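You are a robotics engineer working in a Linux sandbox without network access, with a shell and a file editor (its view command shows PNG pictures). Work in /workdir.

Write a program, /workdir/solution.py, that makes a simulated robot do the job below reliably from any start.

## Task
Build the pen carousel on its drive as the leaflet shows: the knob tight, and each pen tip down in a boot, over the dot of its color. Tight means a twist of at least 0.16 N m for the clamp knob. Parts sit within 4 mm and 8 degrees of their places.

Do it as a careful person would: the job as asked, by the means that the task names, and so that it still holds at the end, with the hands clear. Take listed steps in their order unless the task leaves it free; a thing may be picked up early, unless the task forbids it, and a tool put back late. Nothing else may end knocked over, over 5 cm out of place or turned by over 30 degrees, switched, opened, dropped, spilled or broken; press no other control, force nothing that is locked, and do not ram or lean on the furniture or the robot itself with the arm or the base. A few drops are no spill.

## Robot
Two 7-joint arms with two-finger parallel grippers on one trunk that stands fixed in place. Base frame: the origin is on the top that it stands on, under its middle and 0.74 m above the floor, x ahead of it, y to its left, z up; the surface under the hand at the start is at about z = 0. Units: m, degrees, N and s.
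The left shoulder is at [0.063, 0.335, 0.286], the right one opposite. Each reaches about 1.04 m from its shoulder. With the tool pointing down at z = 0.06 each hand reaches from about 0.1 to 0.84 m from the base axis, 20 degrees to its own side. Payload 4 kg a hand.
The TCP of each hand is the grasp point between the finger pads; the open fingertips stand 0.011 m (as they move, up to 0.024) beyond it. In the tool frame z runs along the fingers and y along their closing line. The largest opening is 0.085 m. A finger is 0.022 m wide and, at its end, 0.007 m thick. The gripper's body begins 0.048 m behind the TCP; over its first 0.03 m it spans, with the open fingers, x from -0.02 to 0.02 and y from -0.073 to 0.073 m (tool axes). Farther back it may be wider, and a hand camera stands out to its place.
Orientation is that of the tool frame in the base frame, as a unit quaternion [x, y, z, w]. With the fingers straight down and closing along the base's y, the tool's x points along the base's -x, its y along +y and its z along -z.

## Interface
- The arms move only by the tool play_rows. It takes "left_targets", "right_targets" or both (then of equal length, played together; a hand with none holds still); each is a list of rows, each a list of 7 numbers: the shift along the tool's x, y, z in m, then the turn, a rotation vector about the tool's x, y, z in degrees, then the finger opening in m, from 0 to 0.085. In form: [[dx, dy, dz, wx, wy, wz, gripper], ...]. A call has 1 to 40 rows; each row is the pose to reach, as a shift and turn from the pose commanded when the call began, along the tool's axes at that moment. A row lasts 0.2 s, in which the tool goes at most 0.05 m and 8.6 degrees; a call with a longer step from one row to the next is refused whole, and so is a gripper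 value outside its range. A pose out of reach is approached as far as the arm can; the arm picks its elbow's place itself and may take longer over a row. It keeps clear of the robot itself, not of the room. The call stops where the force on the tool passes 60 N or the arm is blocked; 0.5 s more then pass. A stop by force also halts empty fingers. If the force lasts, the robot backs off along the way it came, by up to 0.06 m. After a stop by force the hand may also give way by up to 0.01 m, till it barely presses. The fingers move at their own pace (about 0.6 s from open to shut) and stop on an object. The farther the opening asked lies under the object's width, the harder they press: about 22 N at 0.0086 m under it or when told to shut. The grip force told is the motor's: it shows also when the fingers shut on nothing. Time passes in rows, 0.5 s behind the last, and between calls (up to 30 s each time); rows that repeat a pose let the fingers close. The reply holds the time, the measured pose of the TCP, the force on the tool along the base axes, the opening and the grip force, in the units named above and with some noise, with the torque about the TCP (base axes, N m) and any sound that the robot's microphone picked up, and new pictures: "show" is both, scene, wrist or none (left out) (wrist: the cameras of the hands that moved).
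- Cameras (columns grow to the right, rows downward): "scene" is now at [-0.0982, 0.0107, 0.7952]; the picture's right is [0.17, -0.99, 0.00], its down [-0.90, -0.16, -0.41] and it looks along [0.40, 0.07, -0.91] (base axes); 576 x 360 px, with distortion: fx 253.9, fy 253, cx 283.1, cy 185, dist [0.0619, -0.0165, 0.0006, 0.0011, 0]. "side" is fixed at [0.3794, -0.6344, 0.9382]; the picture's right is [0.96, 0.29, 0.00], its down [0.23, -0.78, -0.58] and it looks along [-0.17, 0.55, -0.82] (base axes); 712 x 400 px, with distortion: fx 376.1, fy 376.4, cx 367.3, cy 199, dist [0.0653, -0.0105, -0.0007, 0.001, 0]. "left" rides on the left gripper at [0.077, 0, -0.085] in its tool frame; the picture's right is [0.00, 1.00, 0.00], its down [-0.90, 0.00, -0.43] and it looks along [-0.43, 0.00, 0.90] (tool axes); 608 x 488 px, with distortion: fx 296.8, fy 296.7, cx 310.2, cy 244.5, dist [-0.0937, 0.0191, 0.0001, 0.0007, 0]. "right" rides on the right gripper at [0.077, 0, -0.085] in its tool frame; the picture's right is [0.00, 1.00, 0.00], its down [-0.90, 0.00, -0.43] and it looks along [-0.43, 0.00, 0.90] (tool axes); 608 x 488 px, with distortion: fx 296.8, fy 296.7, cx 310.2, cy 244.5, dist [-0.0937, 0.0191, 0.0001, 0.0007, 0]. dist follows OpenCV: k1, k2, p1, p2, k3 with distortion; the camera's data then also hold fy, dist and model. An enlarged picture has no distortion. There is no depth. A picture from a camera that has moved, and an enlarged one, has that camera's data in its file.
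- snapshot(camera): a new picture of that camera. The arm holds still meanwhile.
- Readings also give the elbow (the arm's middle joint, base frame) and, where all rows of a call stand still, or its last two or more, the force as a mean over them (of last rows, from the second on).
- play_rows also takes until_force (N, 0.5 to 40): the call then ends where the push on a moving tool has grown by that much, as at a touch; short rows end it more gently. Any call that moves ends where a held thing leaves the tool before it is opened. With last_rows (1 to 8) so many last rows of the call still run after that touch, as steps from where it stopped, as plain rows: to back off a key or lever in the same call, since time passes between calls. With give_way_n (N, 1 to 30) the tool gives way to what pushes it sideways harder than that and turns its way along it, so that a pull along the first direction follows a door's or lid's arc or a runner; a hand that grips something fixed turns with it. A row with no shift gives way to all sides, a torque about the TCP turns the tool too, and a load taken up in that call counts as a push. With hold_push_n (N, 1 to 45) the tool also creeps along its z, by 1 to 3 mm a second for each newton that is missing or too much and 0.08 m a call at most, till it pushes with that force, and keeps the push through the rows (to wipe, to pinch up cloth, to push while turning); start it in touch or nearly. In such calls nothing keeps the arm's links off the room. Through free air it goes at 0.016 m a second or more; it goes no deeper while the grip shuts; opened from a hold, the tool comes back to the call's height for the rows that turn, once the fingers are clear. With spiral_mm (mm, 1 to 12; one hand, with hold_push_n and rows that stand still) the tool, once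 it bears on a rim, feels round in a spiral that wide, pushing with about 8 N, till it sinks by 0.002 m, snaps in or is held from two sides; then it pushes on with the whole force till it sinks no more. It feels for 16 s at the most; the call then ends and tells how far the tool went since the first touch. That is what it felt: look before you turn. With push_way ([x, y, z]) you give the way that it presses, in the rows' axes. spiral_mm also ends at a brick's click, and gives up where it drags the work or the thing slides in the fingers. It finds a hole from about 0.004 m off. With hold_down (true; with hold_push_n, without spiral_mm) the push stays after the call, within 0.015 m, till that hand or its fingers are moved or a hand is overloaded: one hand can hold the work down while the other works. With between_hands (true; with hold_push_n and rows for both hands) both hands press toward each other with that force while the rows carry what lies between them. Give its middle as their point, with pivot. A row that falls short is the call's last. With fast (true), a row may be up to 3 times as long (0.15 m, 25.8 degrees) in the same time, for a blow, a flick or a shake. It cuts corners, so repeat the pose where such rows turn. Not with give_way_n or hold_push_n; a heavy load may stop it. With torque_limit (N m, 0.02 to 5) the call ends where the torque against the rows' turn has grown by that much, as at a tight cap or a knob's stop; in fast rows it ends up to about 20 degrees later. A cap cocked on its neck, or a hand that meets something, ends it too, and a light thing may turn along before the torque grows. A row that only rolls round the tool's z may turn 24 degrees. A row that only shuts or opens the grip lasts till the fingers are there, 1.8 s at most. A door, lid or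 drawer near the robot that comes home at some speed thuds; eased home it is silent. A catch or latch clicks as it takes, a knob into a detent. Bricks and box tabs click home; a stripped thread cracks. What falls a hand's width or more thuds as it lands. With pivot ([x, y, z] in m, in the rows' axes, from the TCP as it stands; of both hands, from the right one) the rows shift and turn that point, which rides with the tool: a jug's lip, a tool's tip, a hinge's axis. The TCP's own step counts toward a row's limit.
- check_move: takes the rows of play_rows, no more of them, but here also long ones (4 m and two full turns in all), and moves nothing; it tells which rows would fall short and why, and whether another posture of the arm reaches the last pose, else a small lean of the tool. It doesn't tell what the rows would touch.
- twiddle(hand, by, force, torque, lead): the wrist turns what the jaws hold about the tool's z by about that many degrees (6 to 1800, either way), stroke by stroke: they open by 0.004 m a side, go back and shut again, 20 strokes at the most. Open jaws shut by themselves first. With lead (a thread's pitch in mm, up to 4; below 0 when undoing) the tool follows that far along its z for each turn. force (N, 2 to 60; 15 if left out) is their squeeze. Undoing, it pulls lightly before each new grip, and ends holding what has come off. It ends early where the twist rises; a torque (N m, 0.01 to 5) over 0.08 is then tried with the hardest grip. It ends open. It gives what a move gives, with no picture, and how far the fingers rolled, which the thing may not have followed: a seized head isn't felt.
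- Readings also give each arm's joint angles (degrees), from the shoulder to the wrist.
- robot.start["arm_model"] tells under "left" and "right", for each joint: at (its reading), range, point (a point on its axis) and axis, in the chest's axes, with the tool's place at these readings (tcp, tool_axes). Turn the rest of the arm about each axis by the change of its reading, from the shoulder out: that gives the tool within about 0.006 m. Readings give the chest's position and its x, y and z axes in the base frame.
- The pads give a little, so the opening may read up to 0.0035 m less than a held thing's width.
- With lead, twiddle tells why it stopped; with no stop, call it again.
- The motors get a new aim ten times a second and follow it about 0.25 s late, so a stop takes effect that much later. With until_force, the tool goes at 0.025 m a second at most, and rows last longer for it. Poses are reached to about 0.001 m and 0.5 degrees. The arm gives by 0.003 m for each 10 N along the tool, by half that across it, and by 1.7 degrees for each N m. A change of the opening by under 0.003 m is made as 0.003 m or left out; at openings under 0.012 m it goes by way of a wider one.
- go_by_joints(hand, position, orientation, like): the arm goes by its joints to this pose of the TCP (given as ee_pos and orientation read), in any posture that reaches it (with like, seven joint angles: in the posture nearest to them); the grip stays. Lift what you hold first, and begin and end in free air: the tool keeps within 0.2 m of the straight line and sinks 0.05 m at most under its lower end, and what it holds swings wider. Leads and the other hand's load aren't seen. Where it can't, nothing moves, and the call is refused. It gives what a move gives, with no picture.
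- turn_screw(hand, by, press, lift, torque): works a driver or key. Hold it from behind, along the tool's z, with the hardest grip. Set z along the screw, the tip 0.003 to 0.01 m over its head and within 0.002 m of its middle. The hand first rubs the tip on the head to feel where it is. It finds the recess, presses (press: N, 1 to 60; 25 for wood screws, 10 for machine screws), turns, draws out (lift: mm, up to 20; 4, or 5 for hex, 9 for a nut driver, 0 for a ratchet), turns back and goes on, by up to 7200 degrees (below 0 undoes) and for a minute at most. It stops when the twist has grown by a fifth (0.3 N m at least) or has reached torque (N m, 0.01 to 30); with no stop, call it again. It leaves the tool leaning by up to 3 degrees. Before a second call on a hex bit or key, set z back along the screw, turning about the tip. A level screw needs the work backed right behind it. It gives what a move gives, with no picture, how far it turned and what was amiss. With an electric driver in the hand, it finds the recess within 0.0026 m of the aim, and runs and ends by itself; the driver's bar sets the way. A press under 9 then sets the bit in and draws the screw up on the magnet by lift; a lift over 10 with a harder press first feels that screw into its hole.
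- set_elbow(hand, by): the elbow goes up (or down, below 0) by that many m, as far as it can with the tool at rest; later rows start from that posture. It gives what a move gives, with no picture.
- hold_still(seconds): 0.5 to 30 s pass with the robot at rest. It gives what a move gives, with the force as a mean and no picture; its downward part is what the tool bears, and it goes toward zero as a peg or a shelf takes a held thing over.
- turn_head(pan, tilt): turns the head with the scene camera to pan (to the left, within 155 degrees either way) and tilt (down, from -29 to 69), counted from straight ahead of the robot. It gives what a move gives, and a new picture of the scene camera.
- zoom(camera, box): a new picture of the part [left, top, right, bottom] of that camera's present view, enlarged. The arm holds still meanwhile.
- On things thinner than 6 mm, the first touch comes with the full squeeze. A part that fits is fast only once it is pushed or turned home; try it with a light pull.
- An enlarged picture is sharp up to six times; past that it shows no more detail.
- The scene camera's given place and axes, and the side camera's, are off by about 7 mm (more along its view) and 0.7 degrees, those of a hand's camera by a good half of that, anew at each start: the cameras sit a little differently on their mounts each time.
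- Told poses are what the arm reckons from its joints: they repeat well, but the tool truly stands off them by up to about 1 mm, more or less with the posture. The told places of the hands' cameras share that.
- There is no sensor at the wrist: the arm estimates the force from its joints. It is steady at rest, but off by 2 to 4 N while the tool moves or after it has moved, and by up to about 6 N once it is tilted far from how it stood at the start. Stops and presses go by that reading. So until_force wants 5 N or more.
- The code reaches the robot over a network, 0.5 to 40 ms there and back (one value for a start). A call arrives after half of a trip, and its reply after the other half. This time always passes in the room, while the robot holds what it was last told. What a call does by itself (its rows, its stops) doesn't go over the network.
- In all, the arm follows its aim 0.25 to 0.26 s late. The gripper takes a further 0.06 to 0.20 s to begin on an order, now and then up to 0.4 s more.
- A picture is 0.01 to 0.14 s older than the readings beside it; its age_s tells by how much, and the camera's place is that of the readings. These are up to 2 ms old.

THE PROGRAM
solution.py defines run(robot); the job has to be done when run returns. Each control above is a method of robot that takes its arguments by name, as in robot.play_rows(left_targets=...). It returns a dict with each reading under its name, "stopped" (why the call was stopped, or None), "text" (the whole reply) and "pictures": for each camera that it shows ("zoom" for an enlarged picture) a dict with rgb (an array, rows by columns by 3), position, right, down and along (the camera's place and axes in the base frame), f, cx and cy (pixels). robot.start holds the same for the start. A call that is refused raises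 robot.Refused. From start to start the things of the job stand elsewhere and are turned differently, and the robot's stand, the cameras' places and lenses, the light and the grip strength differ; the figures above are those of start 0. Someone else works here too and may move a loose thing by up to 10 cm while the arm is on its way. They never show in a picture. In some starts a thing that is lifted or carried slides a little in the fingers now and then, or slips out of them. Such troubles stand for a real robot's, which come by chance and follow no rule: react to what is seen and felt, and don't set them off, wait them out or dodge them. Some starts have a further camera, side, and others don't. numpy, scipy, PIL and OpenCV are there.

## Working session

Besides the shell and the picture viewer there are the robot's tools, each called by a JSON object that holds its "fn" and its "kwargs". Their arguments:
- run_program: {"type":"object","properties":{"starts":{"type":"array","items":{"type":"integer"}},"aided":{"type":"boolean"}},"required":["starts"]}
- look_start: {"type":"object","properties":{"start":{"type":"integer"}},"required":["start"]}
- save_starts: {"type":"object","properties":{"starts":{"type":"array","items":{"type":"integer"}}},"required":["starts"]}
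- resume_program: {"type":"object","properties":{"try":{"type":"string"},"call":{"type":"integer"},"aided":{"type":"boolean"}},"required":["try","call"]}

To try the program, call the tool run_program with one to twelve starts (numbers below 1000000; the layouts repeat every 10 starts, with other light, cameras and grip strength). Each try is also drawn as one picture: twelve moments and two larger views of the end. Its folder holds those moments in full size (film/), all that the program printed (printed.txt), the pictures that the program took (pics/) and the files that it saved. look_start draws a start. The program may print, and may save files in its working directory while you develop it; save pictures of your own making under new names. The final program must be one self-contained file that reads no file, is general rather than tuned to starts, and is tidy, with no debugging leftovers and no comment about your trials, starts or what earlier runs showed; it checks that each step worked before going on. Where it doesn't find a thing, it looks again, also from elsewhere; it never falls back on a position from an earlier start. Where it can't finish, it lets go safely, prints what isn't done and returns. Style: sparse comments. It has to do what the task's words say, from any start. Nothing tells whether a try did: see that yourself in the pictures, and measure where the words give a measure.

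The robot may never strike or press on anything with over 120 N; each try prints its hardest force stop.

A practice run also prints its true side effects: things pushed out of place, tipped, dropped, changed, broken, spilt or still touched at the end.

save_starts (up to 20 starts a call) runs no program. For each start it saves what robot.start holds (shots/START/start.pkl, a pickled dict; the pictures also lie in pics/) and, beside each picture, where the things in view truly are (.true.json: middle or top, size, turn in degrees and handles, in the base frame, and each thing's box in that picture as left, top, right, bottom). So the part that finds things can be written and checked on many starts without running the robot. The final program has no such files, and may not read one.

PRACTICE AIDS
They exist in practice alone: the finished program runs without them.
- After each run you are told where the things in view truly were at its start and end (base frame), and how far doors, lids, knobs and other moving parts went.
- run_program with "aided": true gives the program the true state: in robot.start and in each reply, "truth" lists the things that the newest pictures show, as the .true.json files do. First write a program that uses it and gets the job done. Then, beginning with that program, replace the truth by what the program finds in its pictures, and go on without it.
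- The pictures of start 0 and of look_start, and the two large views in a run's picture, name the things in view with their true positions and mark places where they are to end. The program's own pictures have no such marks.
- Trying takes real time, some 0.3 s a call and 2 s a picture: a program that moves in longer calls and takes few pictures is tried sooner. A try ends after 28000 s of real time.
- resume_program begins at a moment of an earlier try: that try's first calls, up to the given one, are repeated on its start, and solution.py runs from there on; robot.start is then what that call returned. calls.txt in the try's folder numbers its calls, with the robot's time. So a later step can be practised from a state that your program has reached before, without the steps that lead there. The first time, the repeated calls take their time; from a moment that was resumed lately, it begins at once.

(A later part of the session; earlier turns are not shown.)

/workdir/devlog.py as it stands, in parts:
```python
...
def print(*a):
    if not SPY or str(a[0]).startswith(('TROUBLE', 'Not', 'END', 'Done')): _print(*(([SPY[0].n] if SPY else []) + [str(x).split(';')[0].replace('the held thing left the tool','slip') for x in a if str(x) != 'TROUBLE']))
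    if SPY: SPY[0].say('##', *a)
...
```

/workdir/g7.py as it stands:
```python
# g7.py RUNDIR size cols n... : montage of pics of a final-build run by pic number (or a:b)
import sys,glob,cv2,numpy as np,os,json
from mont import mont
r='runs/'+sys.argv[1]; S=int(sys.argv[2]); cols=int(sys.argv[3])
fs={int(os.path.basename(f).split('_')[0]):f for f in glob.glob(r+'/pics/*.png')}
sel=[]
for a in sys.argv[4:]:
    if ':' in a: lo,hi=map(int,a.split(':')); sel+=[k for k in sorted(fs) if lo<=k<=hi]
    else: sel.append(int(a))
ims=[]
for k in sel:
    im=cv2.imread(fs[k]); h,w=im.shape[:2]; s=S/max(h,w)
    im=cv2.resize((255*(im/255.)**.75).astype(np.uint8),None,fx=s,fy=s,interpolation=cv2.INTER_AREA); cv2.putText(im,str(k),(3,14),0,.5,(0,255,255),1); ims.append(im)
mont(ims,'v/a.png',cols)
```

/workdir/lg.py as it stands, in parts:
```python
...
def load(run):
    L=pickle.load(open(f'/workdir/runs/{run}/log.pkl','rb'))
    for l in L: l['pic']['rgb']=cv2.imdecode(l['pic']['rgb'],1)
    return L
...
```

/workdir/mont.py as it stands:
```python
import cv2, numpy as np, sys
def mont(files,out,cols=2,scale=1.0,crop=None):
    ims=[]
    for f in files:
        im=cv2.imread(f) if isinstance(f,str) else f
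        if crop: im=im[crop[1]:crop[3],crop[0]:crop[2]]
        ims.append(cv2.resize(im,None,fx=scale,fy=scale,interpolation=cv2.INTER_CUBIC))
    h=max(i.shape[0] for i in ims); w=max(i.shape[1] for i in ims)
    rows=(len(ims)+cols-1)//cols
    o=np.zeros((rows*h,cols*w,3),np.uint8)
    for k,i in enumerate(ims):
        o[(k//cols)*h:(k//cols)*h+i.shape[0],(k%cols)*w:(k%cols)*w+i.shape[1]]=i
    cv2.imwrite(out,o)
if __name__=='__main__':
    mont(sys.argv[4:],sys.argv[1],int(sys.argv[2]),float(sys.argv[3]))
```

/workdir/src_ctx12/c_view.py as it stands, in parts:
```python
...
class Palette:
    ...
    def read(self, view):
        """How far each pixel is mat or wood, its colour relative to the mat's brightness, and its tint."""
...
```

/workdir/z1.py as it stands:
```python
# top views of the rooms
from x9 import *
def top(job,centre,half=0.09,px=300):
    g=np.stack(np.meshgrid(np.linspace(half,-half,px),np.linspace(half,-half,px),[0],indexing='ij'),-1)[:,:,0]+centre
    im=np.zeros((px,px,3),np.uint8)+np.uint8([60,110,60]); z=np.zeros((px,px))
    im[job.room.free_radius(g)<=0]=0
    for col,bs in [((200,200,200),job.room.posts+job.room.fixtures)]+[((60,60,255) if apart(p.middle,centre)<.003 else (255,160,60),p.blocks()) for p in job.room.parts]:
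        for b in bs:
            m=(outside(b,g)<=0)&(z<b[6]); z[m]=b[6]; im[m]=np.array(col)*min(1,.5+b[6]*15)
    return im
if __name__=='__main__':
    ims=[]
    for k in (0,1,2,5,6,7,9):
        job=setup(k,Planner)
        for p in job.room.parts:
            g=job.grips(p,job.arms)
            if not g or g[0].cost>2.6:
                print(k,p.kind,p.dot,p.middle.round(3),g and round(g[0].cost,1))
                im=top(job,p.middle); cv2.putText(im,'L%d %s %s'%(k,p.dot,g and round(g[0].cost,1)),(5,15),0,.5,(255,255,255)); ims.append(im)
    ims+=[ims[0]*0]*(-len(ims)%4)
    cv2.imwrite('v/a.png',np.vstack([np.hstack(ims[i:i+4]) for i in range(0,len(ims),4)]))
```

```bash
cd /workdir && cat src/b_room.py; cat q13.py; cat t9.py
```

```text
LENS = np.array([0.077, 0.0, -0.085])
LENS_AXES = np.array([[0, 1, 0], [-0.903, 0, -0.43], [-0.43, 0, 0.903]])
CELL = 0.004
GRID = np.stack(np.meshgrid(np.arange(-0.2, 0.9, CELL), np.arange(-0.8, 0.8, CELL), [0.0], indexing="ij"), -1)[:, :, 0]


def fingertip(opening):
    """How far the fingertips stand beyond the TCP."""
    return math.sqrt(0.057 ** 2 - (opening / 2 - 0.0055) ** 2) - 0.0323


def hand_balls(opening):
    """Balls (x, y, z, radius) in the tool frame that make up the gripper and its camera."""
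    tip, y = fingertip(opening), opening / 2
    side = [(x, y + 0.0035, tip - z, 0.0035) for x in (-0.008, 0, 0.008) for z in (0.003, 0.009, 0.016, 0.024, 0.033)]
    side += [(x, y + 0.0085, tip - z, 0.005) for x in (-0.0065, 0, 0.0065) for z in (0.0115, 0.02, 0.03)]
    side += [(x, y + out, -z, 0.006) for x in (-0.009, 0.009)
             for out, z in ((0.008, 0.017), (0.019, 0.023), (0.029, 0.024))]
    side += [(0, y + out, -0.034, 0.016) for out in (0.012, 0.022)]
    side += [(0, out, -z, 0.023) for out, z in ((0.018, 0.07), (0.018, 0.085), (0.05, 0.062), (0.05, 0.08))]
    body = [(0, 0, -z, 0.05) for z in (0.125, 0.165, 0.21, 0.26)]
    body += [(-0.036, 0, -0.103, 0.026), (0.055, 0, -0.11, 0.026), (0.083, 0, -0.1, 0.028)]
    return np.vstack([side, np.array(side) * [1, -1, 1, 1], body])


def posed(balls, p, axes):
    centres = p[..., None, :] + balls[:, :3] @ np.swapaxes(axes, -1, -2)
    return np.concatenate([centres, np.broadcast_to(balls[:, 3:], centres.shape[:-1] + (1,))], -1)


def block(centre, top, radius=0.0, half=(0.0, 0.0), yaw=0.0):
    """An upright prism on a rectangle that is grown by radius."""
    return centre[0], centre[1], yaw, half[0], half[1], radius, top


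def outside(prism, points):
    """Horizontal distance of points from a block, below 0 within its rounding."""
    x, y, yaw, length, width, radius, _ = prism
    c, s = math.cos(math.radians(yaw)), math.sin(math.radians(yaw))
    dx, dy = points[..., 0] - x, points[..., 1] - y
    return np.hypot(np.maximum(np.abs(c * dx + s * dy) - length, 0),
                    np.maximum(np.abs(c * dy - s * dx) - width, 0)) - radius


def clear_of(prisms, points):
    """Distance of points from the nearest of these blocks."""
    least = np.full(points.shape[:-1], np.inf)
    for prism in prisms:
        across, over = outside(prism, points), points[..., 2] - prism[6]
        least = np.minimum(least, np.hypot(np.maximum(across, 0), np.maximum(over, 0)))
    return least


def rim(prism, z):
    x, y, yaw, length, width, radius, _ = prism
    corners = np.array([[i * length, j * width, 0] for i in (-1, 1) for j in (-1, 1)])
    return [x, y, z] + (corners[:, None] + radius * heading(np.arange(0, 360, 30))).reshape(-1, 3) @ rot("z", yaw).T


class Room:
    """What stands where: the robot's own posts, the fixtures, the parts, and all ground not seen to be free."""

    def __init__(self):
        self.posts, self.fixtures, self.parts = [], [], []
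        self.mast_plate = block((0.02, 0), 0.095, 0, (0.052, 0.028))
        self.rack, self.wall = None, 0.5
        self.to_unknown, self.unknown_top = np.zeros(GRID.shape[:2]), 0.2
        self.lean = np.zeros(GRID.shape[1])

    def enter_ground(self, free, drive):
        """Takes over a map of the free ground. The straight edge behind the drive is the leaflet, which leans back."""
        self.to_unknown, self.unknown_top = ndimage.distance_transform_edt(free) * CELL, 0.3
        edge, behind = GRID[free.argmin(0), 0, 0], np.abs(GRID[0, :, 1] - drive[1]) < 0.21
        self.lean = 0.45 * (behind & (edge > np.median(edge[behind]) - 0.015))

    def blocks(self, skip):
        return self.fixtures + [b for part in self.parts if part not in skip for b in part.blocks()]

    def free_radius(self, points):
        cells = (points[..., :2] - GRID[0, 0, :2]) / CELL
        cells[..., 0] -= np.interp(points[..., 1], GRID[0, :, 1], self.lean) * points[..., 2] / CELL
        return ndimage.map_coordinates(self.to_unknown, cells.reshape(-1, 2).T, order=1).reshape(cells.shape[:-1])

    def robot_gaps(self, balls):
        """Distance of each ball from the robot's fixed parts."""
        off_plate = np.maximum([outside(self.mast_plate, balls), np.abs(balls[..., 2] - self.mast_plate[6]) - 0.01], 0)
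        return np.minimum(np.hypot(*off_plate), clear_of(self.posts, balls)) - balls[..., 3]

    def gaps(self, balls, skip=()):
        """Distance of each ball from the nearest thing but the parts to skip, up to 0.05."""
        flat, prisms = balls.reshape(-1, 4), self.blocks(skip)
        z, radius = flat[:, 2], flat[:, 3]
        gap = np.minimum(np.hypot(self.free_radius(flat), np.maximum(z - self.unknown_top, 0)), self.wall - flat[:, 1])
        low = np.flatnonzero(z - radius < max([b[6] for b in prisms], default=0) + 0.05)
        gap[low] = np.minimum(gap[low], clear_of(prisms, flat[low]))
        return np.minimum(gap - radius, np.minimum(self.robot_gaps(flat), 0.05)).reshape(balls.shape[:-1])
# coverage: pens with neither grip nor nudge.  q13.py N seed layouts...
from z4 import *
def fill(job,kind):
    job.room.parts=[]
    for seat in SEATS[:{'pen':12,'boot':1,'wheel':0,'sleeve':9,'guide':10,'knob':11}[kind]]:
        x=job.seated(seat); x.fitted=True; job.room.parts.append(x)
if __name__=='__main__':
    kind,n,seed=sys.argv[1],int(sys.argv[2]),int(sys.argv[3]); rng=np.random.default_rng(seed); out=[]; t=time.time(); N=0
    for k in map(int,sys.argv[4:]):
        job=setup(k,Builder); fill(job,kind)
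        for i in range(n):
            p=strew(job,kind,rng); p.dot=0; job.room.parts.append(p); g=job.grips(p,job.arms,[p]); N+=1
            if not g or g[0].cost>4:
                nd=job.plan_nudge(p,job.arms)
                out.append((k,p.kind,p.p,p.axes,g[0].cost if g else 99,nd.cost if nd else 99))
            job.room.parts.remove(p)
    print(N,'hard',len(out),'no grip',sum(o[4]==99 for o in out),'nothing',sum(o[4]==99==o[5] for o in out),'%.0fs'%(time.time()-t))
    pickle.dump(out,open(f'v/hard_{kind}{seed}.pkl','wb'))
def rack_spot(job,arm,rng,goal):
    r=job.room; load=arm.load; tilts=np.arange(-60,61); rise=(tool_axes(0,tilts)@load.axes[:,2])[:,2]
    tilt=tilts[(np.abs(rise)+np.abs(tilts)/300).argmin()]; hand=hand_balls(arm.width+.004); f0=tool_axes(0,tilt); own=bearing(f0@load.axes[:,2])
    height=max(0.0007-(np.vstack(load.solids())@f0[2]).min(),(1.25*hand[:,3]-hand[:,:3]@f0[2]).max())
    for _ in range(300):
        k=rng.choice(FREE); side=r.rack[2]+(90,-90)[k%2]; out=side+rng.uniform(-35,35); nib=rng.uniform()<.6
        mouth=at_height(r.rack,0)+RACK_HALF[1]*heading(side)+(-1,1)[k//2]*rng.uniform(.035,.05)*heading(r.rack[2]); gap=rng.uniform(.008,.03)
        f=tool_axes([out+180*nib-own],tilt); c=mouth+(gap+(.0205 if nib else .0345))*heading(out)
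        p=(c-f@load.middle)*[1,1,0]+height*UP; laid=load.moved(p[0],f[0])
        if r.gaps(laid.balls()).min()<.001: continue
        cost,q=job.rate(arm,p,f,arm.width+.006,CARRY); left=rng.uniform(.008,.024)
        if cost[0]<3.5 and job.plan_stroke(laid,laid,-heading(out),gap+.055-left,job.arms):
            goal[:]=nib,side,left; FREE.remove(k); return Plan(cost[0],arm,laid,p[0],f[0],q[0],arm.width,arm.width+.006)
def run(robot):
    robot = Spy(robot); job=Builder(robot); rng=np.random.default_rng(int(robot.start['pictures']['scene']['rgb'].sum()))
    try:
        for arm in job.arms: job.park(arm)
        job.survey(); job.add_pen_steps(); r=job.room; n=0
        for pen in job.loose_pens():
            goal=[]
            try:
                job.free_hand(); job.lost.clear(); plan=job.plan_for(pen,None,job.arms)
                if not plan or plan.cost>3 or pen not in r.parts or not FREE: continue
                job.laying=lambda arm,*a:rack_spot(job,arm,rng,goal) or Builder.laying(job,arm,*a)
                plan=job.approach(plan,None); job.take(plan); job.set_down(plan.arm,None); pen=r.parts[-1]; del job.laying
                if not goal: continue
                nib,side,left=goal
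                def push(pen,arms):
                    way=unit(pen.axes[:,2]*[1,1,0])*(1 if nib else -1); end=pen.along(0 if nib else .055)
                    return job.plan_stroke(pen,pen,way,((end-at_height(r.rack,0))@heading(side)-RACK_HALF[1]-left)/abs(way@heading(side)),arms)
                job.plan_nudge=push; plan=job.approach(push(pen,job.arms),None); del job.plan_nudge
                if plan.stroke is None: continue
                job.nudge(plan); n+=1
            except Exception as e:
                print('scramble',e); job.__dict__.pop('laying',0); job.__dict__.pop('plan_nudge',0); continue
            if pen in r.parts: r.parts.remove(pen)
            job.lost.clear(); print('TRIAL',pen.dot,'nib' if nib else 'cap','%.0f'%(left*1000),pen.middle,round(bearing(pen.axes[:,2]))); res='fail'
            job.lost.append(('pen',pen.dot,pen.middle)); job.dead_ends=0
            for k in range(5):
                try:
                    job.free_hand()
                    while job.lost: job.find(job.lost[0]); del job.lost[0]
                    q=job.matching(Seat('pen',pen.dot))
                    if not q: res='unseen'; break
                    if not job.way_out(q[0]).any() and job.track(job.circle(q[0].middle),q[0]) and not job.way_out(q[0]).any(): res='ok %d'%k; break
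                    plan=job.plan_for(q[0],None,job.arms)
                    if not plan: res='noplan'; break
                    plan=job.approach(plan,None)
                    if plan.stroke is not None: job.nudge(plan)
                    else: job.take(plan); job.set_down(plan.arm,None)
                except Exception as e: print('trouble',e if isinstance(e,Trouble) else __import__("traceback").format_exc()[-600:])
            if not job.matching(Seat('pen',pen.dot)): r.parts.append(pen)
            print('END',pen.dot,'nib' if nib else 'cap','%.0f'%(left*1000),res)
        job.withdraw()
    finally: dump()
FREE=[0,1,2,3]
```

```bash
cd /workdir && python3 g7.py 043_start145 440 4 569 742 745 747 752 754 758 761 797 800 803 807; cat z4.py | head -40; grep -n "RACK" src/*.py | head -20
```

```text
# planner coverage on strewn parts
from z1 import *
def strew(job,kind,rng):
    rack=job.room.fixtures[7]
    while True:
        c=np.array([rack[0]+.04,rack[1]+.09,0]) if kind in('pen','knob','sleeve','guide') else at_height(job.drive,0)+[0,.1,0]
        c=c+.29*np.sqrt(rng.uniform())*heading(rng.uniform(0,360)); way=rng.uniform(0,360)
        mk=lambda c:Part('pen',c+.0082*UP-.0275*heading(way),lying(way)) if kind=='pen' else Part(kind,c,rot('z',way))
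        def clear(c,m,under=0):
            pts=np.vstack(mk(c).solids()); bl=job.room.posts+job.room.fixtures
            if under:
                bl=[b for b in bl if b is not rack]+[block(np.array(rack[:2])+[0,s*.085],.03,0,(.005,.042),90) for s in(-1,1)]+[block(rack,.03,0,(.09,.042-under),90)]
            return min(outside(b,pts).min() for b in bl)>m and job.room.free_radius(pts).min()>.02 and c[0]>0
        if not clear(c,.015): continue
        if kind=='pen':
            d=heading(way+90)*rng.choice([-1,1])
            for _ in range(int(rng.uniform(0,45))):
                if not clear(c+.001*d,0.0003,.025): break
                c=c+.001*d
        return mk(c)
if __name__=='__main__':
    kind,n=sys.argv[1],int(sys.argv[2]); rng=np.random.default_rng(1); ims=[]; costs=[]; t=time.time()
    for k in map(int,sys.argv[3:]):
        job=setup(k,Planner); job.room.parts=[]
        for seat in SEATS[:12]*(kind=='pen'):
            x=job.seated(seat); x.fitted=True; job.room.parts.append(x)
        for i in range(n):
            p=strew(job,kind,rng); job.room.parts.append(p); g=job.grips(p,job.arms); costs.append((g[0].cost,g[0].width) if g else (99,0))
            if not g:
                im=top(job,p.middle,.12,240); cv2.putText(im,'L%d %s'%(k,p.middle[:2].round(2)),(5,15),0,.5,(255,255,255)); ims.append(im)
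            job.room.parts.remove(p)
    c=np.array(costs); print(len(c),'none',(c[:,0]==99).sum(),'>3',(c[:,0]>3).sum(),'collar',(c[:,1]==.003).sum(),'nib',(c[:,1]==.006).sum(),'%.2fs each'%((time.time()-t)/len(c)))
    if ims:
        ims=ims[:20]; ims+=[ims[0]*0]*(-len(ims)%5)
        cv2.imwrite('v/a.png',np.vstack([np.hstack(ims[i:i+5]) for i in range(0,len(ims),5)]))
src/f_survey.py:3:RACK_TOP, RACK_HALF, WOOD = 0.034, (0.0897, 0.0422), np.array([0.66, -0.75, 0, 0])
src/f_survey.py:8:    points = GRID + RACK_TOP * UP
src/f_survey.py:13:        beyond = outside(block((0, 0), 0, 0, RACK_HALF, yaw), offsets)
src/f_survey.py:21:    corners = np.array([[1, 1, 0], [-1, 1, 0], [-1, -1, 0], [1, -1, 0], [1, 1, 0]]) * [*RACK_HALF, 0] @ frame.T + centre
src/f_survey.py:27:    return block(p + axes @ centre, RACK_TOP, 0, RACK_HALF, bearing((axes @ frame)[:, 0]))
src/f_survey.py:299:        edge = rim(block(rack, 0, 0, (0.04, RACK_HALF[1] + 0.005), rack[2]), 0.008)[::12] if rack else []
src/h_job.py:148:        if not rack or part.middle[2] > RACK_TOP or outside(rack, points).min() > 0:
src/h_job.py:152:        return way * min(RACK_HALF[1] + 0.004 - ((points - centre) @ way).min(), 0.05)
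```

View /workdir/v/a.png

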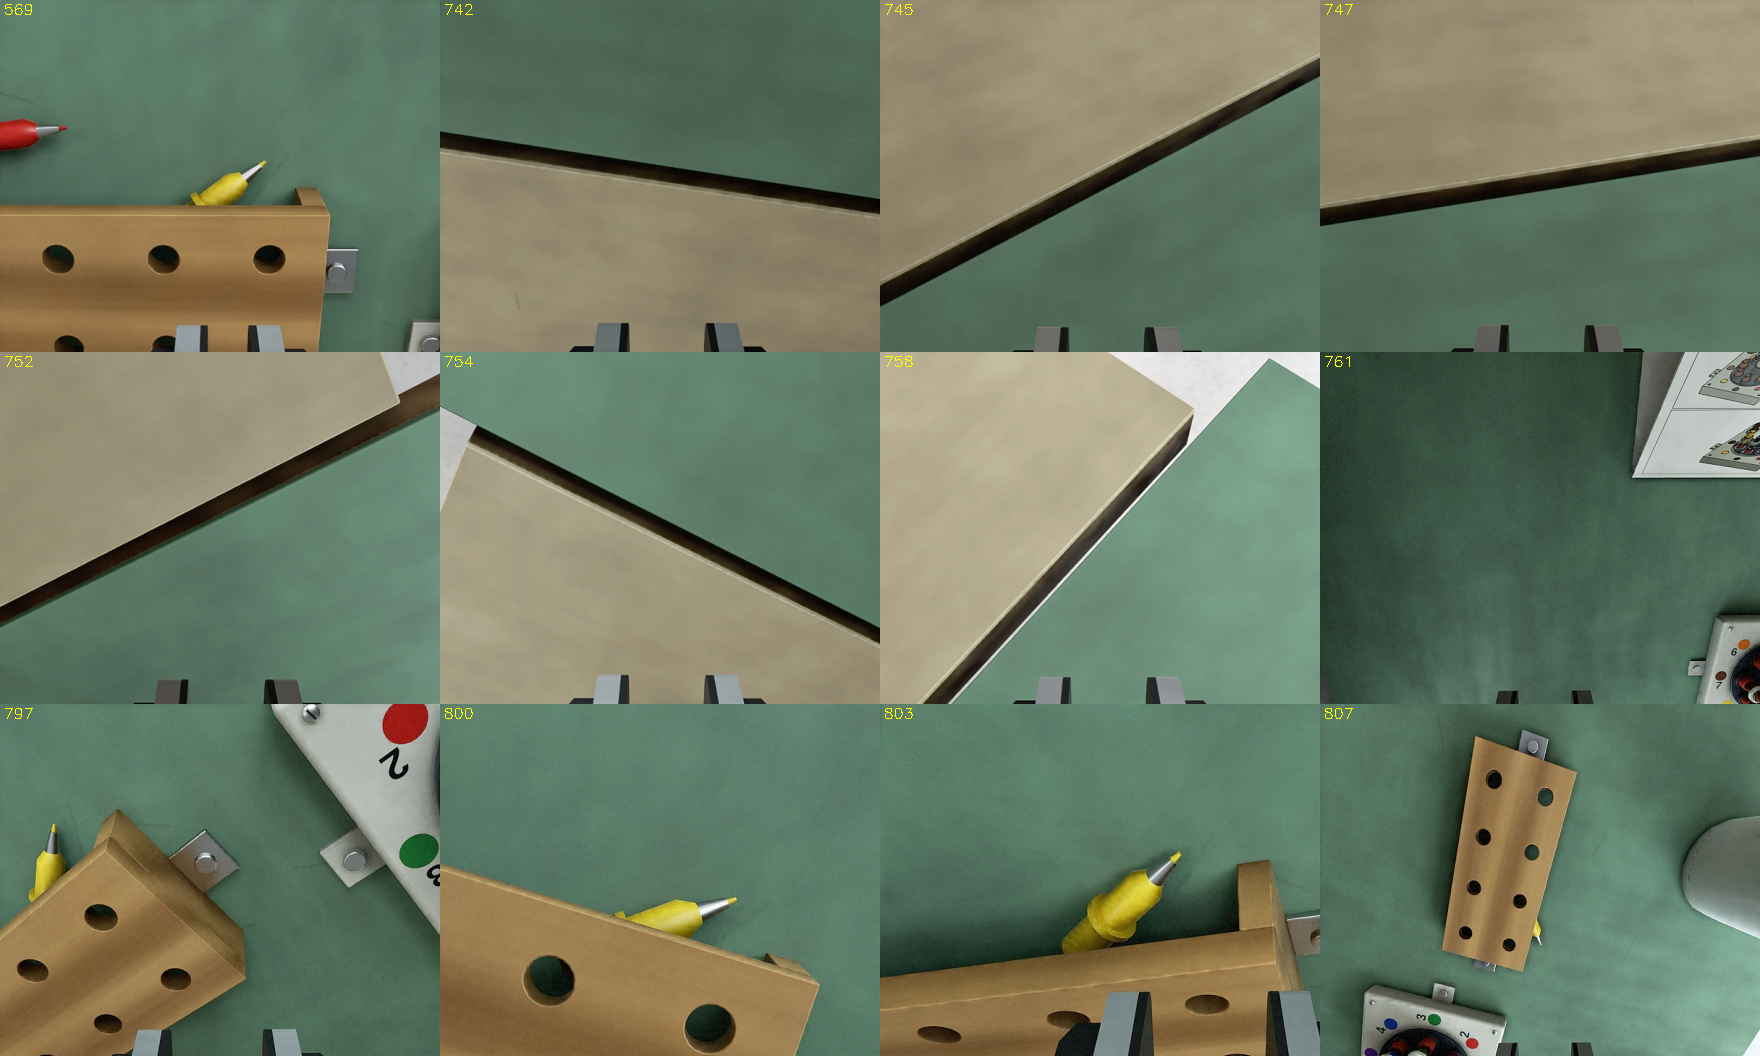

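```bash
cd /workdir && cat src/f_survey.py
```

```text
RACK_TOP, RACK_HALF, WOOD = 0.034, (0.0897, 0.0422), np.array([0.66, -0.75, 0, 0])


def find_rack(views):
    """The wooden rack as a block, or None."""
    points = GRID + RACK_TOP * UP
    shown = sum(view.at(np.ones(view.size[::-1], np.float32), points) for view in views)
    wood = (sum(view.at(view.maps.wood, points) for view in views) / np.maximum(shown, 1)).astype(np.float32)
    offsets, best = patch(0, 0.12, CELL), (0.5, None)
    for yaw in range(0, 180, 5):
        beyond = outside(block((0, 0), 0, 0, RACK_HALF, yaw), offsets)
        inner, outer = beyond <= 0, (beyond > 0.004) & (beyond < 0.02)
        score = cv2.filter2D(wood, -1, (inner / inner.sum() - 2 * outer / outer.sum()).astype(np.float32))
        if score.max() > best[0]:
            best = score.max(), (points[np.unravel_index(score.argmax(), score.shape)], rot("z", yaw))
    if best[1] is None:
        return None
    centre, frame = best[1]
    corners = np.array([[1, 1, 0], [-1, 1, 0], [-1, -1, 0], [1, -1, 0], [1, 1, 0]]) * [*RACK_HALF, 0] @ frame.T + centre
    border = np.vstack([np.linspace(a, b, 42)[1:-1] for a, b in zip(corners, corners[1:])])
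    ways = np.repeat(unit(np.diff(corners, axis=0)), 40, 0)
    view = min(views, key=lambda v: np.abs(v.pixel(border) - v.size / 2).max() + 1000 * apart(v.place, centre))
    p, axes, _ = fit_edges([(view, view.cover())], lambda _, p, axes: (p + border @ axes.T, ways @ axes.T),
                           np.eye(3)[:2], [UP], centre, (0.006, 0.004, 0.002))
    return block(p + axes @ centre, RACK_TOP, 0, RACK_HALF, bearing((axes @ frame)[:, 0]))


def tabs(centre, way, reach):
    """The low tabs, with their screws, that hold a fixture down."""
    places = [at_height(centre, 0) + side * reach * heading(way) for side in (-1, 1)]
    return [b for p in places for b in (block(p, 0.003, 0, (0.011, 0.011), way), block(p, 0.006, 0.0045))]


def hull(prism):
    return np.vstack([rim(prism, z) for z in np.linspace(0, min(prism[6], 0.3), 4)])


def trade_dots(pens):
    """Shares out these pens' dots anew where their colours clearly call for it; True if any pen got another."""
    dots = [pen.dot for pen in pens]
    cost = np.array([pen.unlike[dots] for pen in pens]) - 0.08 * np.eye(len(pens))
    print("   colour", dots, np.diag(cost).round(2) + 0.08)  # DEV
    trades = [(pens[i], dots[j]) for i, j in zip(*linear_sum_assignment(cost)) if i != j]
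    for pen, dot in trades:
        pen.dot, pen.fitted = dot, False
    return bool(trades)


class Lookout:
    """Keeps the room's account up to date from the hands' cameras."""

    def __init__(self, robot):
        self.robot, self.room = robot, Room()
        self.arms = left, right = [Arm(robot, name, self.room) for name in ("left", "right")]
        left.other, right.other = right, left
        mast_and_back = block((-0.3, 0), 0.9, 0.05, (0.3, 0))
        self.room.posts = [block(arm.shoulder, 0.33, 0.046) for arm in self.arms] + [mast_and_back]
        self.drive = self.flats = self.hunted = None
        self.busy, self.dead_ends = left, 0

    def loose(self):
        return [part for part in self.room.parts if not part.fitted]

    def loose_pens(self):
        return [part for part in self.loose() if part.kind == "pen"]

    def park(self, arm):
        place = np.array([0.36, 0.33 if arm.side > 0 else -0.45, 0.4])
        if np.linalg.norm(arm.p - place) > 0.01:
            if not arm.go_to(place, tool_axes([0])):
                raise Trouble("the %s arm can't get out of the way" % arm.name)
            arm.at_rest = arm.bulk()

    def use(self, arm):
        self.busy = arm.other
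        self.park(arm.other)
        self.busy = arm

    def sweep(self, arm, shift):
        """Pictures of the arm's half of the table."""
        self.use(arm)
        views = []
        for turn, y in enumerate((0.32, 0.08) if arm.side > 0 else (-0.42, -0.15)):
            for x, tilt in ((0.43, 0), (0.29, 0), (0.17, 10))[::1 - 2 * turn]:
                if arm.go_to([x + shift, y - shift * arm.side, 0.34], tool_axes([0], tilt)):
                    views.append(arm.zoom([124, 0, 484, 290]))
        return views

    def survey(self):
        views = []
        for arm in self.arms[::-1]:
            for shift in (0, 0.04, -0.04):
                own = self.sweep(arm, shift)
                if self.learn_drive(arm, own):
                    break
            else:
                raise Trouble("the drive's dots don't show")
            views += own
        self.map_room(views)

    def learn_drive(self, arm, views):
        """Looks at the drive from three sides; False if it doesn't show well."""
        score, rough = max((spot_drive(view) for view in views), key=lambda spot: spot[0], default=(0, None))
        rough = rough if self.drive is None else self.drive
        if score < 0.35 and self.drive is None:
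            return False
        from_drive = np.linalg.norm(GRID[..., :2] - rough[:2], axis=-1)
        self.room.to_unknown = np.maximum(self.room.to_unknown, 0.21 - from_drive)
        self.room.fixtures = [block(rough, 0.105, 0.02)]
        close = []
        for spin, z in ((-100, 0.16), (0, 0.19), (100, 0.17)):
            frames = tool_axes(bearing(rough[:3] - arm.shoulder) + spin * arm.side + np.array([-10, 10]))
            if arm.go_to(at_height(rough, z) - 0.03 * frames[..., 0], frames):
                close.append(arm.look(rough[:3], 0.1))
        return self.adjust(arm, views, close, rough)

    def adjust(self, arm, views, close, rough):
        """Sets the arm's camera mount and colours, and its offset from the arm that saw the drive first."""
        drive, mount, dots, error = calibrate(views + close, rough)
        print("cal", arm.name, drive, mount, len(dots), round(error, 2))  # DEV
        if len(dots) < 18 or error > 0.6 or len({dot[0] for dot in dots}) < 8:
            return False
        self.drive = drive if self.drive is None else self.drive
        arm.mount, arm.offset, arm.palette = mount, drive[:3] - self.drive[:3], Palette(views, dots)
        arm.p = arm.p - arm.offset
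        for view in views:
            view.place, view.palette = view.place - arm.offset, arm.palette
        return True

    def map_room(self, views):
        """Enters the fixtures, the free ground and the parts."""
        room, drive = self.room, self.drive
        round_plate = at_height(drive, 0) + 0.09 * heading(drive[3] + 45 * np.arange(8) + np.array([[-4], [0], [4]]))
        bare = np.max([view.at(view.maps.mat, round_plate) for view in views], 0).sum(0)
        self.flats = drive[3] + 45 * np.argmax(bare[:4] + bare[4:])
        room.fixtures = [block(drive, DRIVE_TOP, 0.005, (0.0735, 0.0735), self.flats),
                         block(drive, 0.09, 0, (0.006, 0.006), self.flats), block(drive, 0.102, 0.003)]
        room.fixtures += tabs(drive, self.flats + 90, 0.0895)
        room.rack = find_rack(views)
        if room.rack:
            room.fixtures += [room.rack] + tabs(room.rack, room.rack[2], 0.1005)
        found = pick_out([part for view in views for part in self.candidates(view)])
        free = sum(view.at(view.maps.mat, GRID) > 0.6 for view in views) > 0
        for prism in room.fixtures + [b for part in found if part.score > 0.72 for b in part.blocks()]:
            free |= outside(prism, GRID) < 0.02
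        free = ndimage.binary_opening(free, iterations=2)
        room.wall = max(0.5, float(np.median(np.where(free, GRID[..., 1], 0).max(1)[100:150])) - 0.02)
        free |= GRID[..., 0] < 0.12
        labels, _ = ndimage.label(~free)
        free |= np.bincount(labels.ravel())[labels] * CELL ** 2 < 0.003
        room.enter_ground(free, drive)
        self.take_stock(found)

    def sight(self, view, skip=None):
        """A view with its cover by all known things but one."""
        solids = [hull(prism) for prism in self.room.posts]
        solids += [rim(b, z) for b in self.room.fixtures for z in np.arange(b[6], min(b[6], 0.025) - 1e-6, -0.004)]
        return view, view.cover(solids + [s for part in self.room.parts if part is not skip for s in part.solids()])

    def detect(self, sight, kinds=SHAPES):
        return detect(*sight, self.room.posts + [b for b in self.room.fixtures if b[6] > 0.02], kinds)

    def candidates(self, view, kinds=SHAPES):
        sight = self.sight(view)
        parts = [refine([sight], part) for part in self.detect(sight, kinds)]
        for part in parts:
            part.score = (part.score + part.support) / 2 + 0.01 * math.log(view.focal / view.depth(part.p) / 1000)
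            if part.kind == "pen":
                part.unlike = unlike_dots([sight], part)
        return parts

    def take_stock(self, found):
        """Keeps the likeliest of these parts, as many as the kit has, and gives each pen its dot."""
        found = sorted((part for part in found if part.score > 0.55 and self.room.free_radius(part.middle) > 0.008),
                       key=lambda part: -part.score)
        for kind in TINTS:
            self.room.parts += [part for part in found if part.kind == kind][:8 if kind == "boot" else 1]
        pens = [part for part in found if part.kind == "pen"]
        cost = np.reshape([np.minimum(pen.unlike, 1.5) - 3 * pen.score for pen in pens], (-1, 8))
        for i, dot in zip(*linear_sum_assignment(cost)):
            if pens[i].unlike[dot] < 1.2:
                pens[i].dot = int(dot)
                self.room.parts.append(pens[i])

    def track(self, views, part):
        """Corrects a loose part's place from close views; False if it doesn't lie there like that."""
        def merit(fit):
            pitch = max(abs(fit.axes[2, 2]) - max(abs(part.axes[2, 2]), 0.15) - 0.03, 0)
            shift = max(apart(fit.middle, part.middle) - 0.008, 0)
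            return fit.support - 0.03 * (fit.axes[:, 2] @ part.axes[:, 2] < 0) - pitch - 5 * shift

        sights = [self.sight(view, part) for view in views]
        found = refine(sights, part)
        first = merit(found)  # DEV
        if merit(found) < 0.85:
            guesses = [part.moved(0.005 * way, np.eye(3)) for way in ROUND[::8]] + self.detect(sights[0], [part.kind])
            fits = [refine(sights, guess) for guess in guesses if apart(guess.middle, part.middle) < 0.02]
            found = max([found] + fits, key=merit)
        if part.kind == "pen":
            found = max(found, refine(sights, found.flipped()), key=merit)
        print("   track", part.kind, (found.middle - part.middle) * 1000, "%.2f" % first, round(merit(found), 2), "flipped" * bool(found.axes[:, 2] @ part.axes[:, 2] < 0), "open %.2f" % openness(sights, found) * (part.kind == "boot"))  # DEV
        upset = part.kind == "boot" and abs(found.axes[2, 2]) > 0.9 and openness(sights, found) < 0
        if upset or merit(found) < (0.48 if part is self.hunted else 0.62):
            return False
        part.p, part.axes = found.p, found.axes
        return True

    def likeness(self, view, part):
        """How far each pixel has the part's colour, where neither a known thing nor the background explains it."""
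        room, dots = self.room, tint_of(chroma(60 * view.palette.dots), view.palette.dots.mean(1))
        own, *tints = [dots[p.dot] if p.kind == "pen" else TINTS[p.kind] for p in [part] + room.parts]
        things = [(tint, other.solids()) for tint, other in zip(tints, room.parts)]
        things += [(tint, [place + DOT_RADIUS * ROUND]) for tint, place in zip(dots, dot_places(self.drive))]
        things += [(TINTS["guide"], [hull(prism) for prism in room.fixtures if prism is not room.rack])]
        things += [(tint, [hull(room.rack)]) for tint in (TINTS["knob"], WOOD) if room.rack]
        alike = [s for tint, solids in things if tint @ own > 0.6 for s in solids]
        discs = [other.solids()[0] for other in room.parts if other.large]
        known = view.cover([hull(prism) for prism in room.posts] + alike) >= np.maximum(view.cover(discs), 0)
        known = ndimage.maximum_filter(known, int(view.focal / 100) | 3)
        coloured = ndimage.binary_fill_holes((view.maps.tint @ own > 0.75) & ~known)
        ground = view.ground(np.dstack(np.meshgrid(*map(np.arange, view.size))), 0.008)
        off_mat = (room.free_radius(ground) <= 0) | (ground[..., 0] < -0.06)
        return np.where(known | (coloured & off_mat), UNSURE, coloured).astype(np.float32)

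    def spots(self, views, part):
        """Where the views show the part's shape, then unexplained patches of its colour and size; the nearest first."""
        shaped, plain = [], []
        for view in views:
            shaped += [found.middle for found in self.candidates(view, [part.kind])
                       if found.score > 0.7 and (part.kind != "pen" or found.unlike[part.dot] < 0.8)]
            coloured = (self.likeness(view, part) > 0.5).astype(np.uint8)
            patches = cv2.morphologyEx(coloured, cv2.MORPH_OPEN, np.ones((4, 4)))
            _, _, sizes, middles = cv2.connectedComponentsWithStats(patches)
            for area, spot in zip(sizes[1:, cv2.CC_STAT_AREA], view.ground(middles[1:], 0.01)):
                share = area * (view.depth(spot) / view.focal / part.radius) ** 2 / math.pi
                plain += [spot] * bool(0.25 < share < 5)
        spots = [spot for group in (shaped, plain) for spot in sorted(group, key=lambda spot: apart(spot, part.middle))
                 if self.room.free_radius(spot) > 0.004]
        return [spot for i, spot in enumerate(spots) if all(apart(spot, other) > 0.02 for other in spots[:i])]

    def overview(self, place):
        for arm in (self.busy, self.busy.other):
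            self.use(arm)
            frames = tool_axes(bearing(place - arm.shoulder) + np.arange(-135, 136, 45))
            if arm.go_to(at_height(place, 0.28), frames):
                return [arm.zoom([124, 0, 484, 290])]
        return []

    def circle(self, spot):
        """Close views of a spot from three sides, or from two if no more can be reached."""
        frames = tool_axes(np.arange(0, 360, 20)[:, None], np.array([15, 0, -20, -45])).reshape(-1, 3, 3)
        places = spot - 0.16 * frames[..., 2]
        rays = unit(places + frames @ LENS - spot)
        lines = spot + rays[:, None] * np.geomspace(0.01, 0.2, 10)[:, None]
        barred = (self.room.gaps(np.dstack([lines, 0 * lines[..., 0]])) <= 0).mean(1)
        novelty, views = np.minimum(0.4 + np.linalg.norm(rays[:, :2], axis=1), 0.9), []
        for arm in (self.busy, self.busy.other):
            self.use(arm)
            while len(views) < 3:
                new = novelty > 0.35
                if not arm.go_to(places[new], frames[new], 3 * (novelty - barred)[new]):
                    break
                views.append(arm.look(spot, 0.075))
                novelty = np.minimum(novelty, np.linalg.norm(rays - unit(views[-1].place - spot), axis=1))
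            if len(views) > 1:
                return views
        return []

    def hunt(self, part, spot):
        """Enters the part if it lies near the spot, in whatever way."""
        sights = [self.sight(view) for view in self.circle(spot)]
        print("hunt", part.kind, part.dot, spot, len(sights))  # DEV
        guesses = [part.moved(-fall * UP, np.eye(3)) for fall in np.arange(0, part.p[2], 0.008)]
        guesses = [guess for guess in guesses if apart(guess.middle, spot) < 0.06]
        guesses += [guess for sight in sights[:2] for guess in self.detect(sight, [part.kind])]
        likeness, rack = [self.likeness(view, part) for view, _ in sights], self.room.rack
        found = sights and locate(sights, likeness, part, spot, guesses, self.room.fixtures[0])
        if sights and not found and part.kind == "pen" and rack and outside(rack, spot) < 0.03:
            found = sticking_out(sights, likeness, part, rack, spot)
        if found:
            found.dot, found.fitted, self.hunted = part.dot, False, found
            self.room.parts.append(found)
        return bool(found)

    def find(self, part):
        """Looks for a missing part round its last place, on the drive, all over the mat and along the rack."""
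        place, tried, rack = part.middle, [], self.room.rack
        shift = (0.0, 0.04, -0.04)[self.dead_ends % 3]
        for arm in (None, self.busy, self.busy.other):
            spots = self.spots(self.sweep(arm, shift) if arm else self.overview(place), part)
            on_drive = [at_height(self.drive, 0.04)] * (apart(place, self.drive) < 0.15)
            for spot in spots[:2] + on_drive + spots[2:6] * bool(arm):
                if all(apart(spot, other) > 0.025 for other in tried):
                    tried.append(spot)
                    if self.hunt(part, spot):
                        return
        edge = rim(block(rack, 0, 0, (0.04, RACK_HALF[1] + 0.005), rack[2]), 0.008)[::12] if rack else []
        if not any(self.hunt(part, spot) for spot in sorted(edge, key=lambda spot: apart(spot, place))):
            self.dead_ends += 1
```

```bash
cd /workdir && cat > m1.py <<'E'
import json,cv2,numpy as np
r='runs/043_start145/pics/'
def cam(n): return json.load(open(r+'%d_zoom.json'%n)), cv2.imread(r+'%d_zoom.png'%n)
def ray(c,u,v): return np.array(c['along'])+(u-c['cx'])/c['f']*np.array(c['right'])+(v-c['cy'])/c['f']*np.array(c['down'])
def at(c,u,v,z): d=ray(c,u,v); p=np.array(c['position']); return p+d*(z-p[2])/d[2]
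c,im=cam(803); s=im.shape[1]/440; print(im.shape,c)
for name,u,v,z in [('nib',1178-1320,853-704,.003),('collar',1112-1320,918-704,.0085),('legfoot',1238-1320,864-704,0),('top',1100-1320,985-704,.034)]: print(name,at(c,u*s,v*s,z).round(4))
cv2.imwrite('v/a.png',(255*(im/255.)**.7).astype(np.uint8))
E
python3 m1.py; cat src/e_arm.py | sed -n '150,330p'
```

```text
(486, 608, 3) {'position': [0.0608, -0.1594, 0.1382], 'right': [0.2223, 0.975, 0.0008], 'down': [0.5555, -0.1273, 0.8217], 'along': [0.8013, -0.1823, -0.5699], 'f': 997.6, 'cx': 466.6, 'cy': 278.1, 'age_s': 0.048}
nib [ 0.1925 -0.3356  0.003 ]
collar [ 0.2108 -0.3744  0.0085]
legfoot [ 0.2042 -0.3255  0.    ]
top [ 0.2109 -0.3656  0.034 ]
                                              orientation=Rotation.from_matrix(axes).as_quat().tolist()))
        except self.robot.Refused:
            self.aim = before
            return False
        if self.stopped:
            raise Trouble(self.stopped)
        return True

    def go_to(self, p, axes, bonus=0.0):
        """Travels to the handiest of these poses; False if none can be reached."""
        p = np.broadcast_to(p, axes.shape[:-1])
        q, merit = self.posture(p[:, None], axes[:, None])
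        free = (merit > 0) & (self.room.gaps(posed(hand_balls(self.opening), p, axes)).min(-1) > 0.01)
        order = np.argsort(np.abs(q[:, 0] - self.q).max(-1) / 300 - merit - bonus)
        return any(self.travel(p[i], axes[i], q[i, 0]) for i in order[free[order]][:3])

    def reach(self, plan, shift, posture):
        """Travels to a plan's pose, shifted."""
        if not self.travel(plan.p + shift, plan.axes, posture):
            self.shun(plan)
            raise Trouble("the %s arm has no free way" % self.name)

    def move(self, p, axes=None, step=0.045, opening=None, **options):
        """A straight move; returns why it stopped, or None."""
        start, frame = self.aim
        axes = frame if axes is None else axes
        self.opening = self.opening if opening is None else opening
        whole = np.r_[frame.T @ (p - start), Rotation.from_matrix(frame.T @ axes).as_rotvec(degrees=True)]
        count = math.ceil(max(np.linalg.norm(whole[:3]) / step, np.linalg.norm(whole[3:]) / 8, 1))
        rows = [[*(whole * k).tolist(), float(self.opening)] for k in np.linspace(0, 1, min(count, 40) + 1)[1:]]
        self.aim = np.array(p), axes
        self.read(self.robot.play_rows(**{self.name + "_targets": rows}, **options))
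        return self.stopped

    def lower(self, p):
        """Feels its way down to p; gives how far above it the tool ended."""
        self.move(p, step=0.005, until_force=10)
        return self.p[2] - p[2]

    def feel_in(self, p):
        """From a touch on a hole's rim, feels its way in; gives how far above p the tool ended."""
        self.move(self.p)
        self.move(self.aim[0], hold_push_n=6, spiral_mm=3, push_way=(self.axes.T @ -UP).tolist())
        return self.p[2] - p[2]

    def twist(self, torque):
        """Screws on what lies between the fingers; gives the torque that stopped it, or 0."""
        reply = self.robot.twiddle(hand=self.name, by=900, force=15, torque=torque, lead=1)
        self.read(reply)
        self.aim = self.p, self.axes
        slipping = re.search(r"at about ([\d.]+) N m", reply["text"])
        return float(slipping[1]) if slipping else torque * ("rose to the torque" in (self.stopped or ""))

    def shun(self, plan):
        self.failed.append(plan)

    def check_load(self):
        if self.stopped or self.squeeze < 2:
            raise Trouble(self.stopped or "the %s slipped out" % self.load.kind)

    def grip(self, opening):
        return self.move(self.aim[0], opening=opening)

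    def zoom(self, box):
        picture = self.robot.zoom(camera=self.name, box=[int(round(v)) for v in box])["pictures"]["zoom"]
        return View(picture, self.offset, self.mount, posed(hand_balls(self.width), self.p, self.axes), self.palette)

    def look(self, target, radius):
        """An enlarged picture of a ball of that radius."""
        lens = self.robot.start["pictures"][self.name]
        size = np.array(lens["rgb"].shape[1::-1])
        sight = LENS_AXES @ (self.axes.T @ (target - self.p) - LENS) - self.mount[:3]
        ahead = max(sight[2], 0.03)
        middle = np.array([lens["cx"], lens["cy"]]) + lens["f"] * sight[:2] / ahead
        half = size / size[1] * np.clip(lens["f"] * radius / ahead, size[1] / 12, size[1] / 2)
        middle = np.clip(middle, half, size - half)
        return self.zoom([*(middle - half), *(middle + half)])
```

View /workdir/v/a.png

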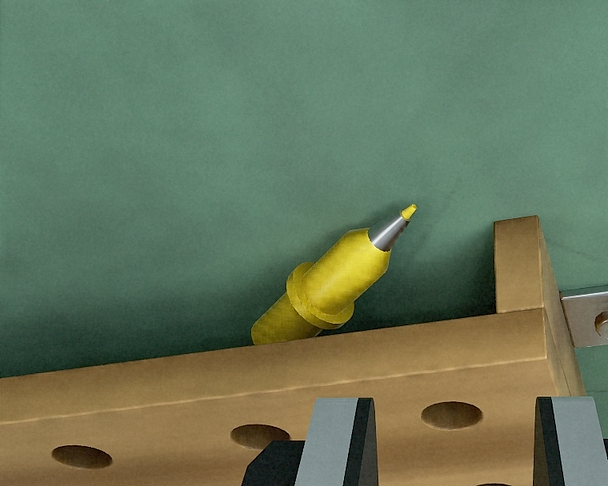

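```bash
cd /workdir && python3 - <<'E'
exec(open('m1.py').read().split("c,im=cam")[0])
c,im=cam(803)
for name,u,v,z in [('nib',414,206,.003),('collar',318,296,.0085),('legfoot',495,221,0),('top',545,358,.034),('under',545,308,.024)]: print(name,at(c,u,v,z).round(4))
E
cat z1.py | head -40; grep -n "def sticking_out" -A32 src/d_parts.py; grep -n "^class Part" -A75 src/d_parts.py
```

```text
nib [ 0.2218 -0.2076  0.003 ]
collar [ 0.2426 -0.2364  0.0085]
legfoot [ 0.2346 -0.1924  0.    ]
top [ 0.2393 -0.1834  0.034 ]
under [ 0.2358 -0.1823  0.024 ]
# top views of the rooms
from x9 import *
def top(job,centre,half=0.09,px=300):
    g=np.stack(np.meshgrid(np.linspace(half,-half,px),np.linspace(half,-half,px),[0],indexing='ij'),-1)[:,:,0]+centre
    im=np.zeros((px,px,3),np.uint8)+np.uint8([60,110,60]); z=np.zeros((px,px))
    im[job.room.free_radius(g)<=0]=0
    for col,bs in [((200,200,200),job.room.posts+job.room.fixtures)]+[((60,60,255) if apart(p.middle,centre)<.003 else (255,160,60),p.blocks()) for p in job.room.parts]:
        for b in bs:
            m=(outside(b,g)<=0)&(z<b[6]); z[m]=b[6]; im[m]=np.array(col)*min(1,.5+b[6]*15)
    return im
if __name__=='__main__':
    ims=[]
    for k in (0,1,2,5,6,7,9):
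        job=setup(k,Planner)
        for p in job.room.parts:
            g=job.grips(p,job.arms)
            if not g or g[0].cost>2.6:
                print(k,p.kind,p.dot,p.middle.round(3),g and round(g[0].cost,1))
                im=top(job,p.middle); cv2.putText(im,'L%d %s %s'%(k,p.dot,g and round(g[0].cost,1)),(5,15),0,.5,(255,255,255)); ims.append(im)
    ims+=[ims[0]*0]*(-len(ims)%4)
    cv2.imwrite('v/a.png',np.vstack([np.hstack(ims[i:i+4]) for i in range(0,len(ims),4)]))
411:def sticking_out(sights, likeness, pen, rack, spot):
412-    """A pen of which only an end shows from under the rack near a spot, or None."""
413-    points, offsets = patch(at_height(spot, pen.radius), 0.06, 0.001), patch(0, 0.036, 0.001)
414-    signs = [(view.at(cover, points, HIDDEN) < 0) * view.at((like > 0.5) - 0.4 * view.maps.mat + 0.14, points)
415-             for (view, cover), like in zip(sights, likeness)]
416-    evidence, guesses = np.mean(signs, 0) * (outside(rack, points) > 0.002), []
417-    for way in range(0, 360, 8):
418-        guess = pen.turned(lying(way), np.zeros(3))
419-        outline = np.any([outside(prism, offsets) <= 0 for prism in guess.blocks()], 0)
420-        area = cv2.filter2D(evidence, -1, outline.astype(np.float32)) * (outside(rack, points) < 0.01)
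421-        guesses.append(guess.moved(points[np.unravel_index(area.argmax(), area.shape)], np.eye(3)))
422-        guesses[-1].score = area.max() / 250
423-    fits = [refine(sights, guess) for guess in sorted(guesses, key=lambda guess: -guess.score)[:16]]
424-    best = max(fits, key=lambda fit: fit.support + fit.score)
425-    print("   sticking", "%s %d %.0f %.2f;" % (best.middle[:2], bearing(best.axes[:, 2]), best.score * 250, best.support))  # DEV
426-    return best if best.support + best.score > 0.7 and best.score > 0.01 else None
427-
428-
429-def pick_out(candidates):
430-    """The best candidates that don't overlap; a large part outweighs the small ones that it explains."""
431-    bonus = {"wheel": 0.3, "guide": 0.3, "pen": 0.12, "knob": 0.1}
432-    parts = []
433-    for part in sorted(candidates, key=lambda c: -c.score - bonus.get(c.kind, 0)):
434-        if not any(part.overlaps(other) for other in parts):
435-            parts.append(part)
436-    return parts
27:class Part:
28-    def __init__(self, kind, p, axes, dot=None):
29-        self.kind, self.p, self.axes, self.dot = kind, np.array(p, float), axes, dot
30-        self.shape = SHAPES[kind]
31-        self.height, self.radius = self.shape[:, 4].max(), self.shape[:, 3].max()
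32-        self.large = kind in ("wheel", "guide")
33-        self.score, self.support, self.fitted, self.unlike = 1.0, 0.0, False, np.zeros(8)
34-
35-    def along(self, distance):
36-        return self.p + distance * self.axes[:, 2]
37-
38-    @property
39-    def middle(self):
40-        """The middle of the part; of a pen, that of its coloured barrel."""
41-        return self.along(COLLAR if self.kind == "pen" else self.height / 2)
42-
43-    def place(self, points):
44-        return self.p + points @ self.axes.T
45-
46-    def solids(self):
47-        """The two rims of each thin slice."""
48-        slices = []
49-        for x, y, low, r, high, s in self.shape:
50-            rims = np.linspace([x, y, low] + r * ROUND, [x, y, high] + s * ROUND, math.ceil((high - low) / 0.006) + 1)
51-            slices += [self.place(np.vstack(pair)) for pair in zip(rims, rims[1:])]
52-        return slices
53-
54-    def blocks(self):
55-        flat = math.hypot(*self.axes[:2, 2])
56-        prisms = []
57-        for x, y, low, r, high, s in self.shape:
58-            a, b = self.place(np.array([[x, y, low], [x, y, high]]))
59-            radius = max(r, s) if flat < 0.7 else (r + s) / 2
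60-            top = max(a[2], b[2]) + radius * flat
61-            half, rounding = (apart(a, b) / 2, radius * (flat > 0.7)), radius * (flat <= 0.7)
62-            prisms.append(block((a + b) / 2, top, rounding, half, bearing(b - a)))
63-        return prisms
64-
65-    def balls(self):
66-        balls = [(x, y, z, max(r, s)) for x, y, low, r, high, s in self.shape if r < 0.03
67-                 for z in np.linspace(low, high, 5)[1::2]]
68-        return np.column_stack([self.place(np.array(balls)[:, :3]), np.array(balls)[:, 3]])
69-
70-    def core(self, share=0.6):
71-        """Points within the part's coloured body, at that share of its radius."""
72-        return self.place(np.array([[x, y, z] + share * min(r, s) * way
73-                                    for x, y, low, r, high, s in self.shape if r > 0.001
74-                                    for z in np.linspace(low + 0.001, high - 0.001, int((high - low) / 0.006) + 1)
75-                                    for way in ROUND[::8]]))
76-
77-    def overlaps(self, other):
78-        return apart(self.middle, other.middle) < 0.11 and any(
79-            (outside(prism, b.core()) <= 0).any() for a, b in ((self, other), (other, self)) for prism in a.blocks())
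80-
81-    def moved(self, p, axes):
82-        """The part carried along with a frame."""
83-        part = copy.copy(self)
84-        part.p, part.axes = p + axes @ self.p, axes @ self.axes
85-        return part
86-
87-    def within(self, p, axes):
88-        """The part as seen from a frame."""
89-        return self.moved(-axes.T @ p, axes.T)
90-
91-    def turned(self, axes, middle):
92-        """The part with these axes and that middle."""
93-        turn = axes @ self.axes.T
94-        return self.moved(middle - turn @ self.middle, turn)
95-
96-    def flipped(self):
97-        return self.turned(self.axes @ rot("x", 180), self.middle)
98-
99-    def upended(self):
100-        """The part with its ends exchanged and its widest piece left in place."""
101-        widest = self.shape[self.shape[:, 3].argmax()]
102-        return self.turned(self.axes @ rot("x", 180), 2 * self.along((widest[2] + widest[4]) / 2) - self.middle)
```

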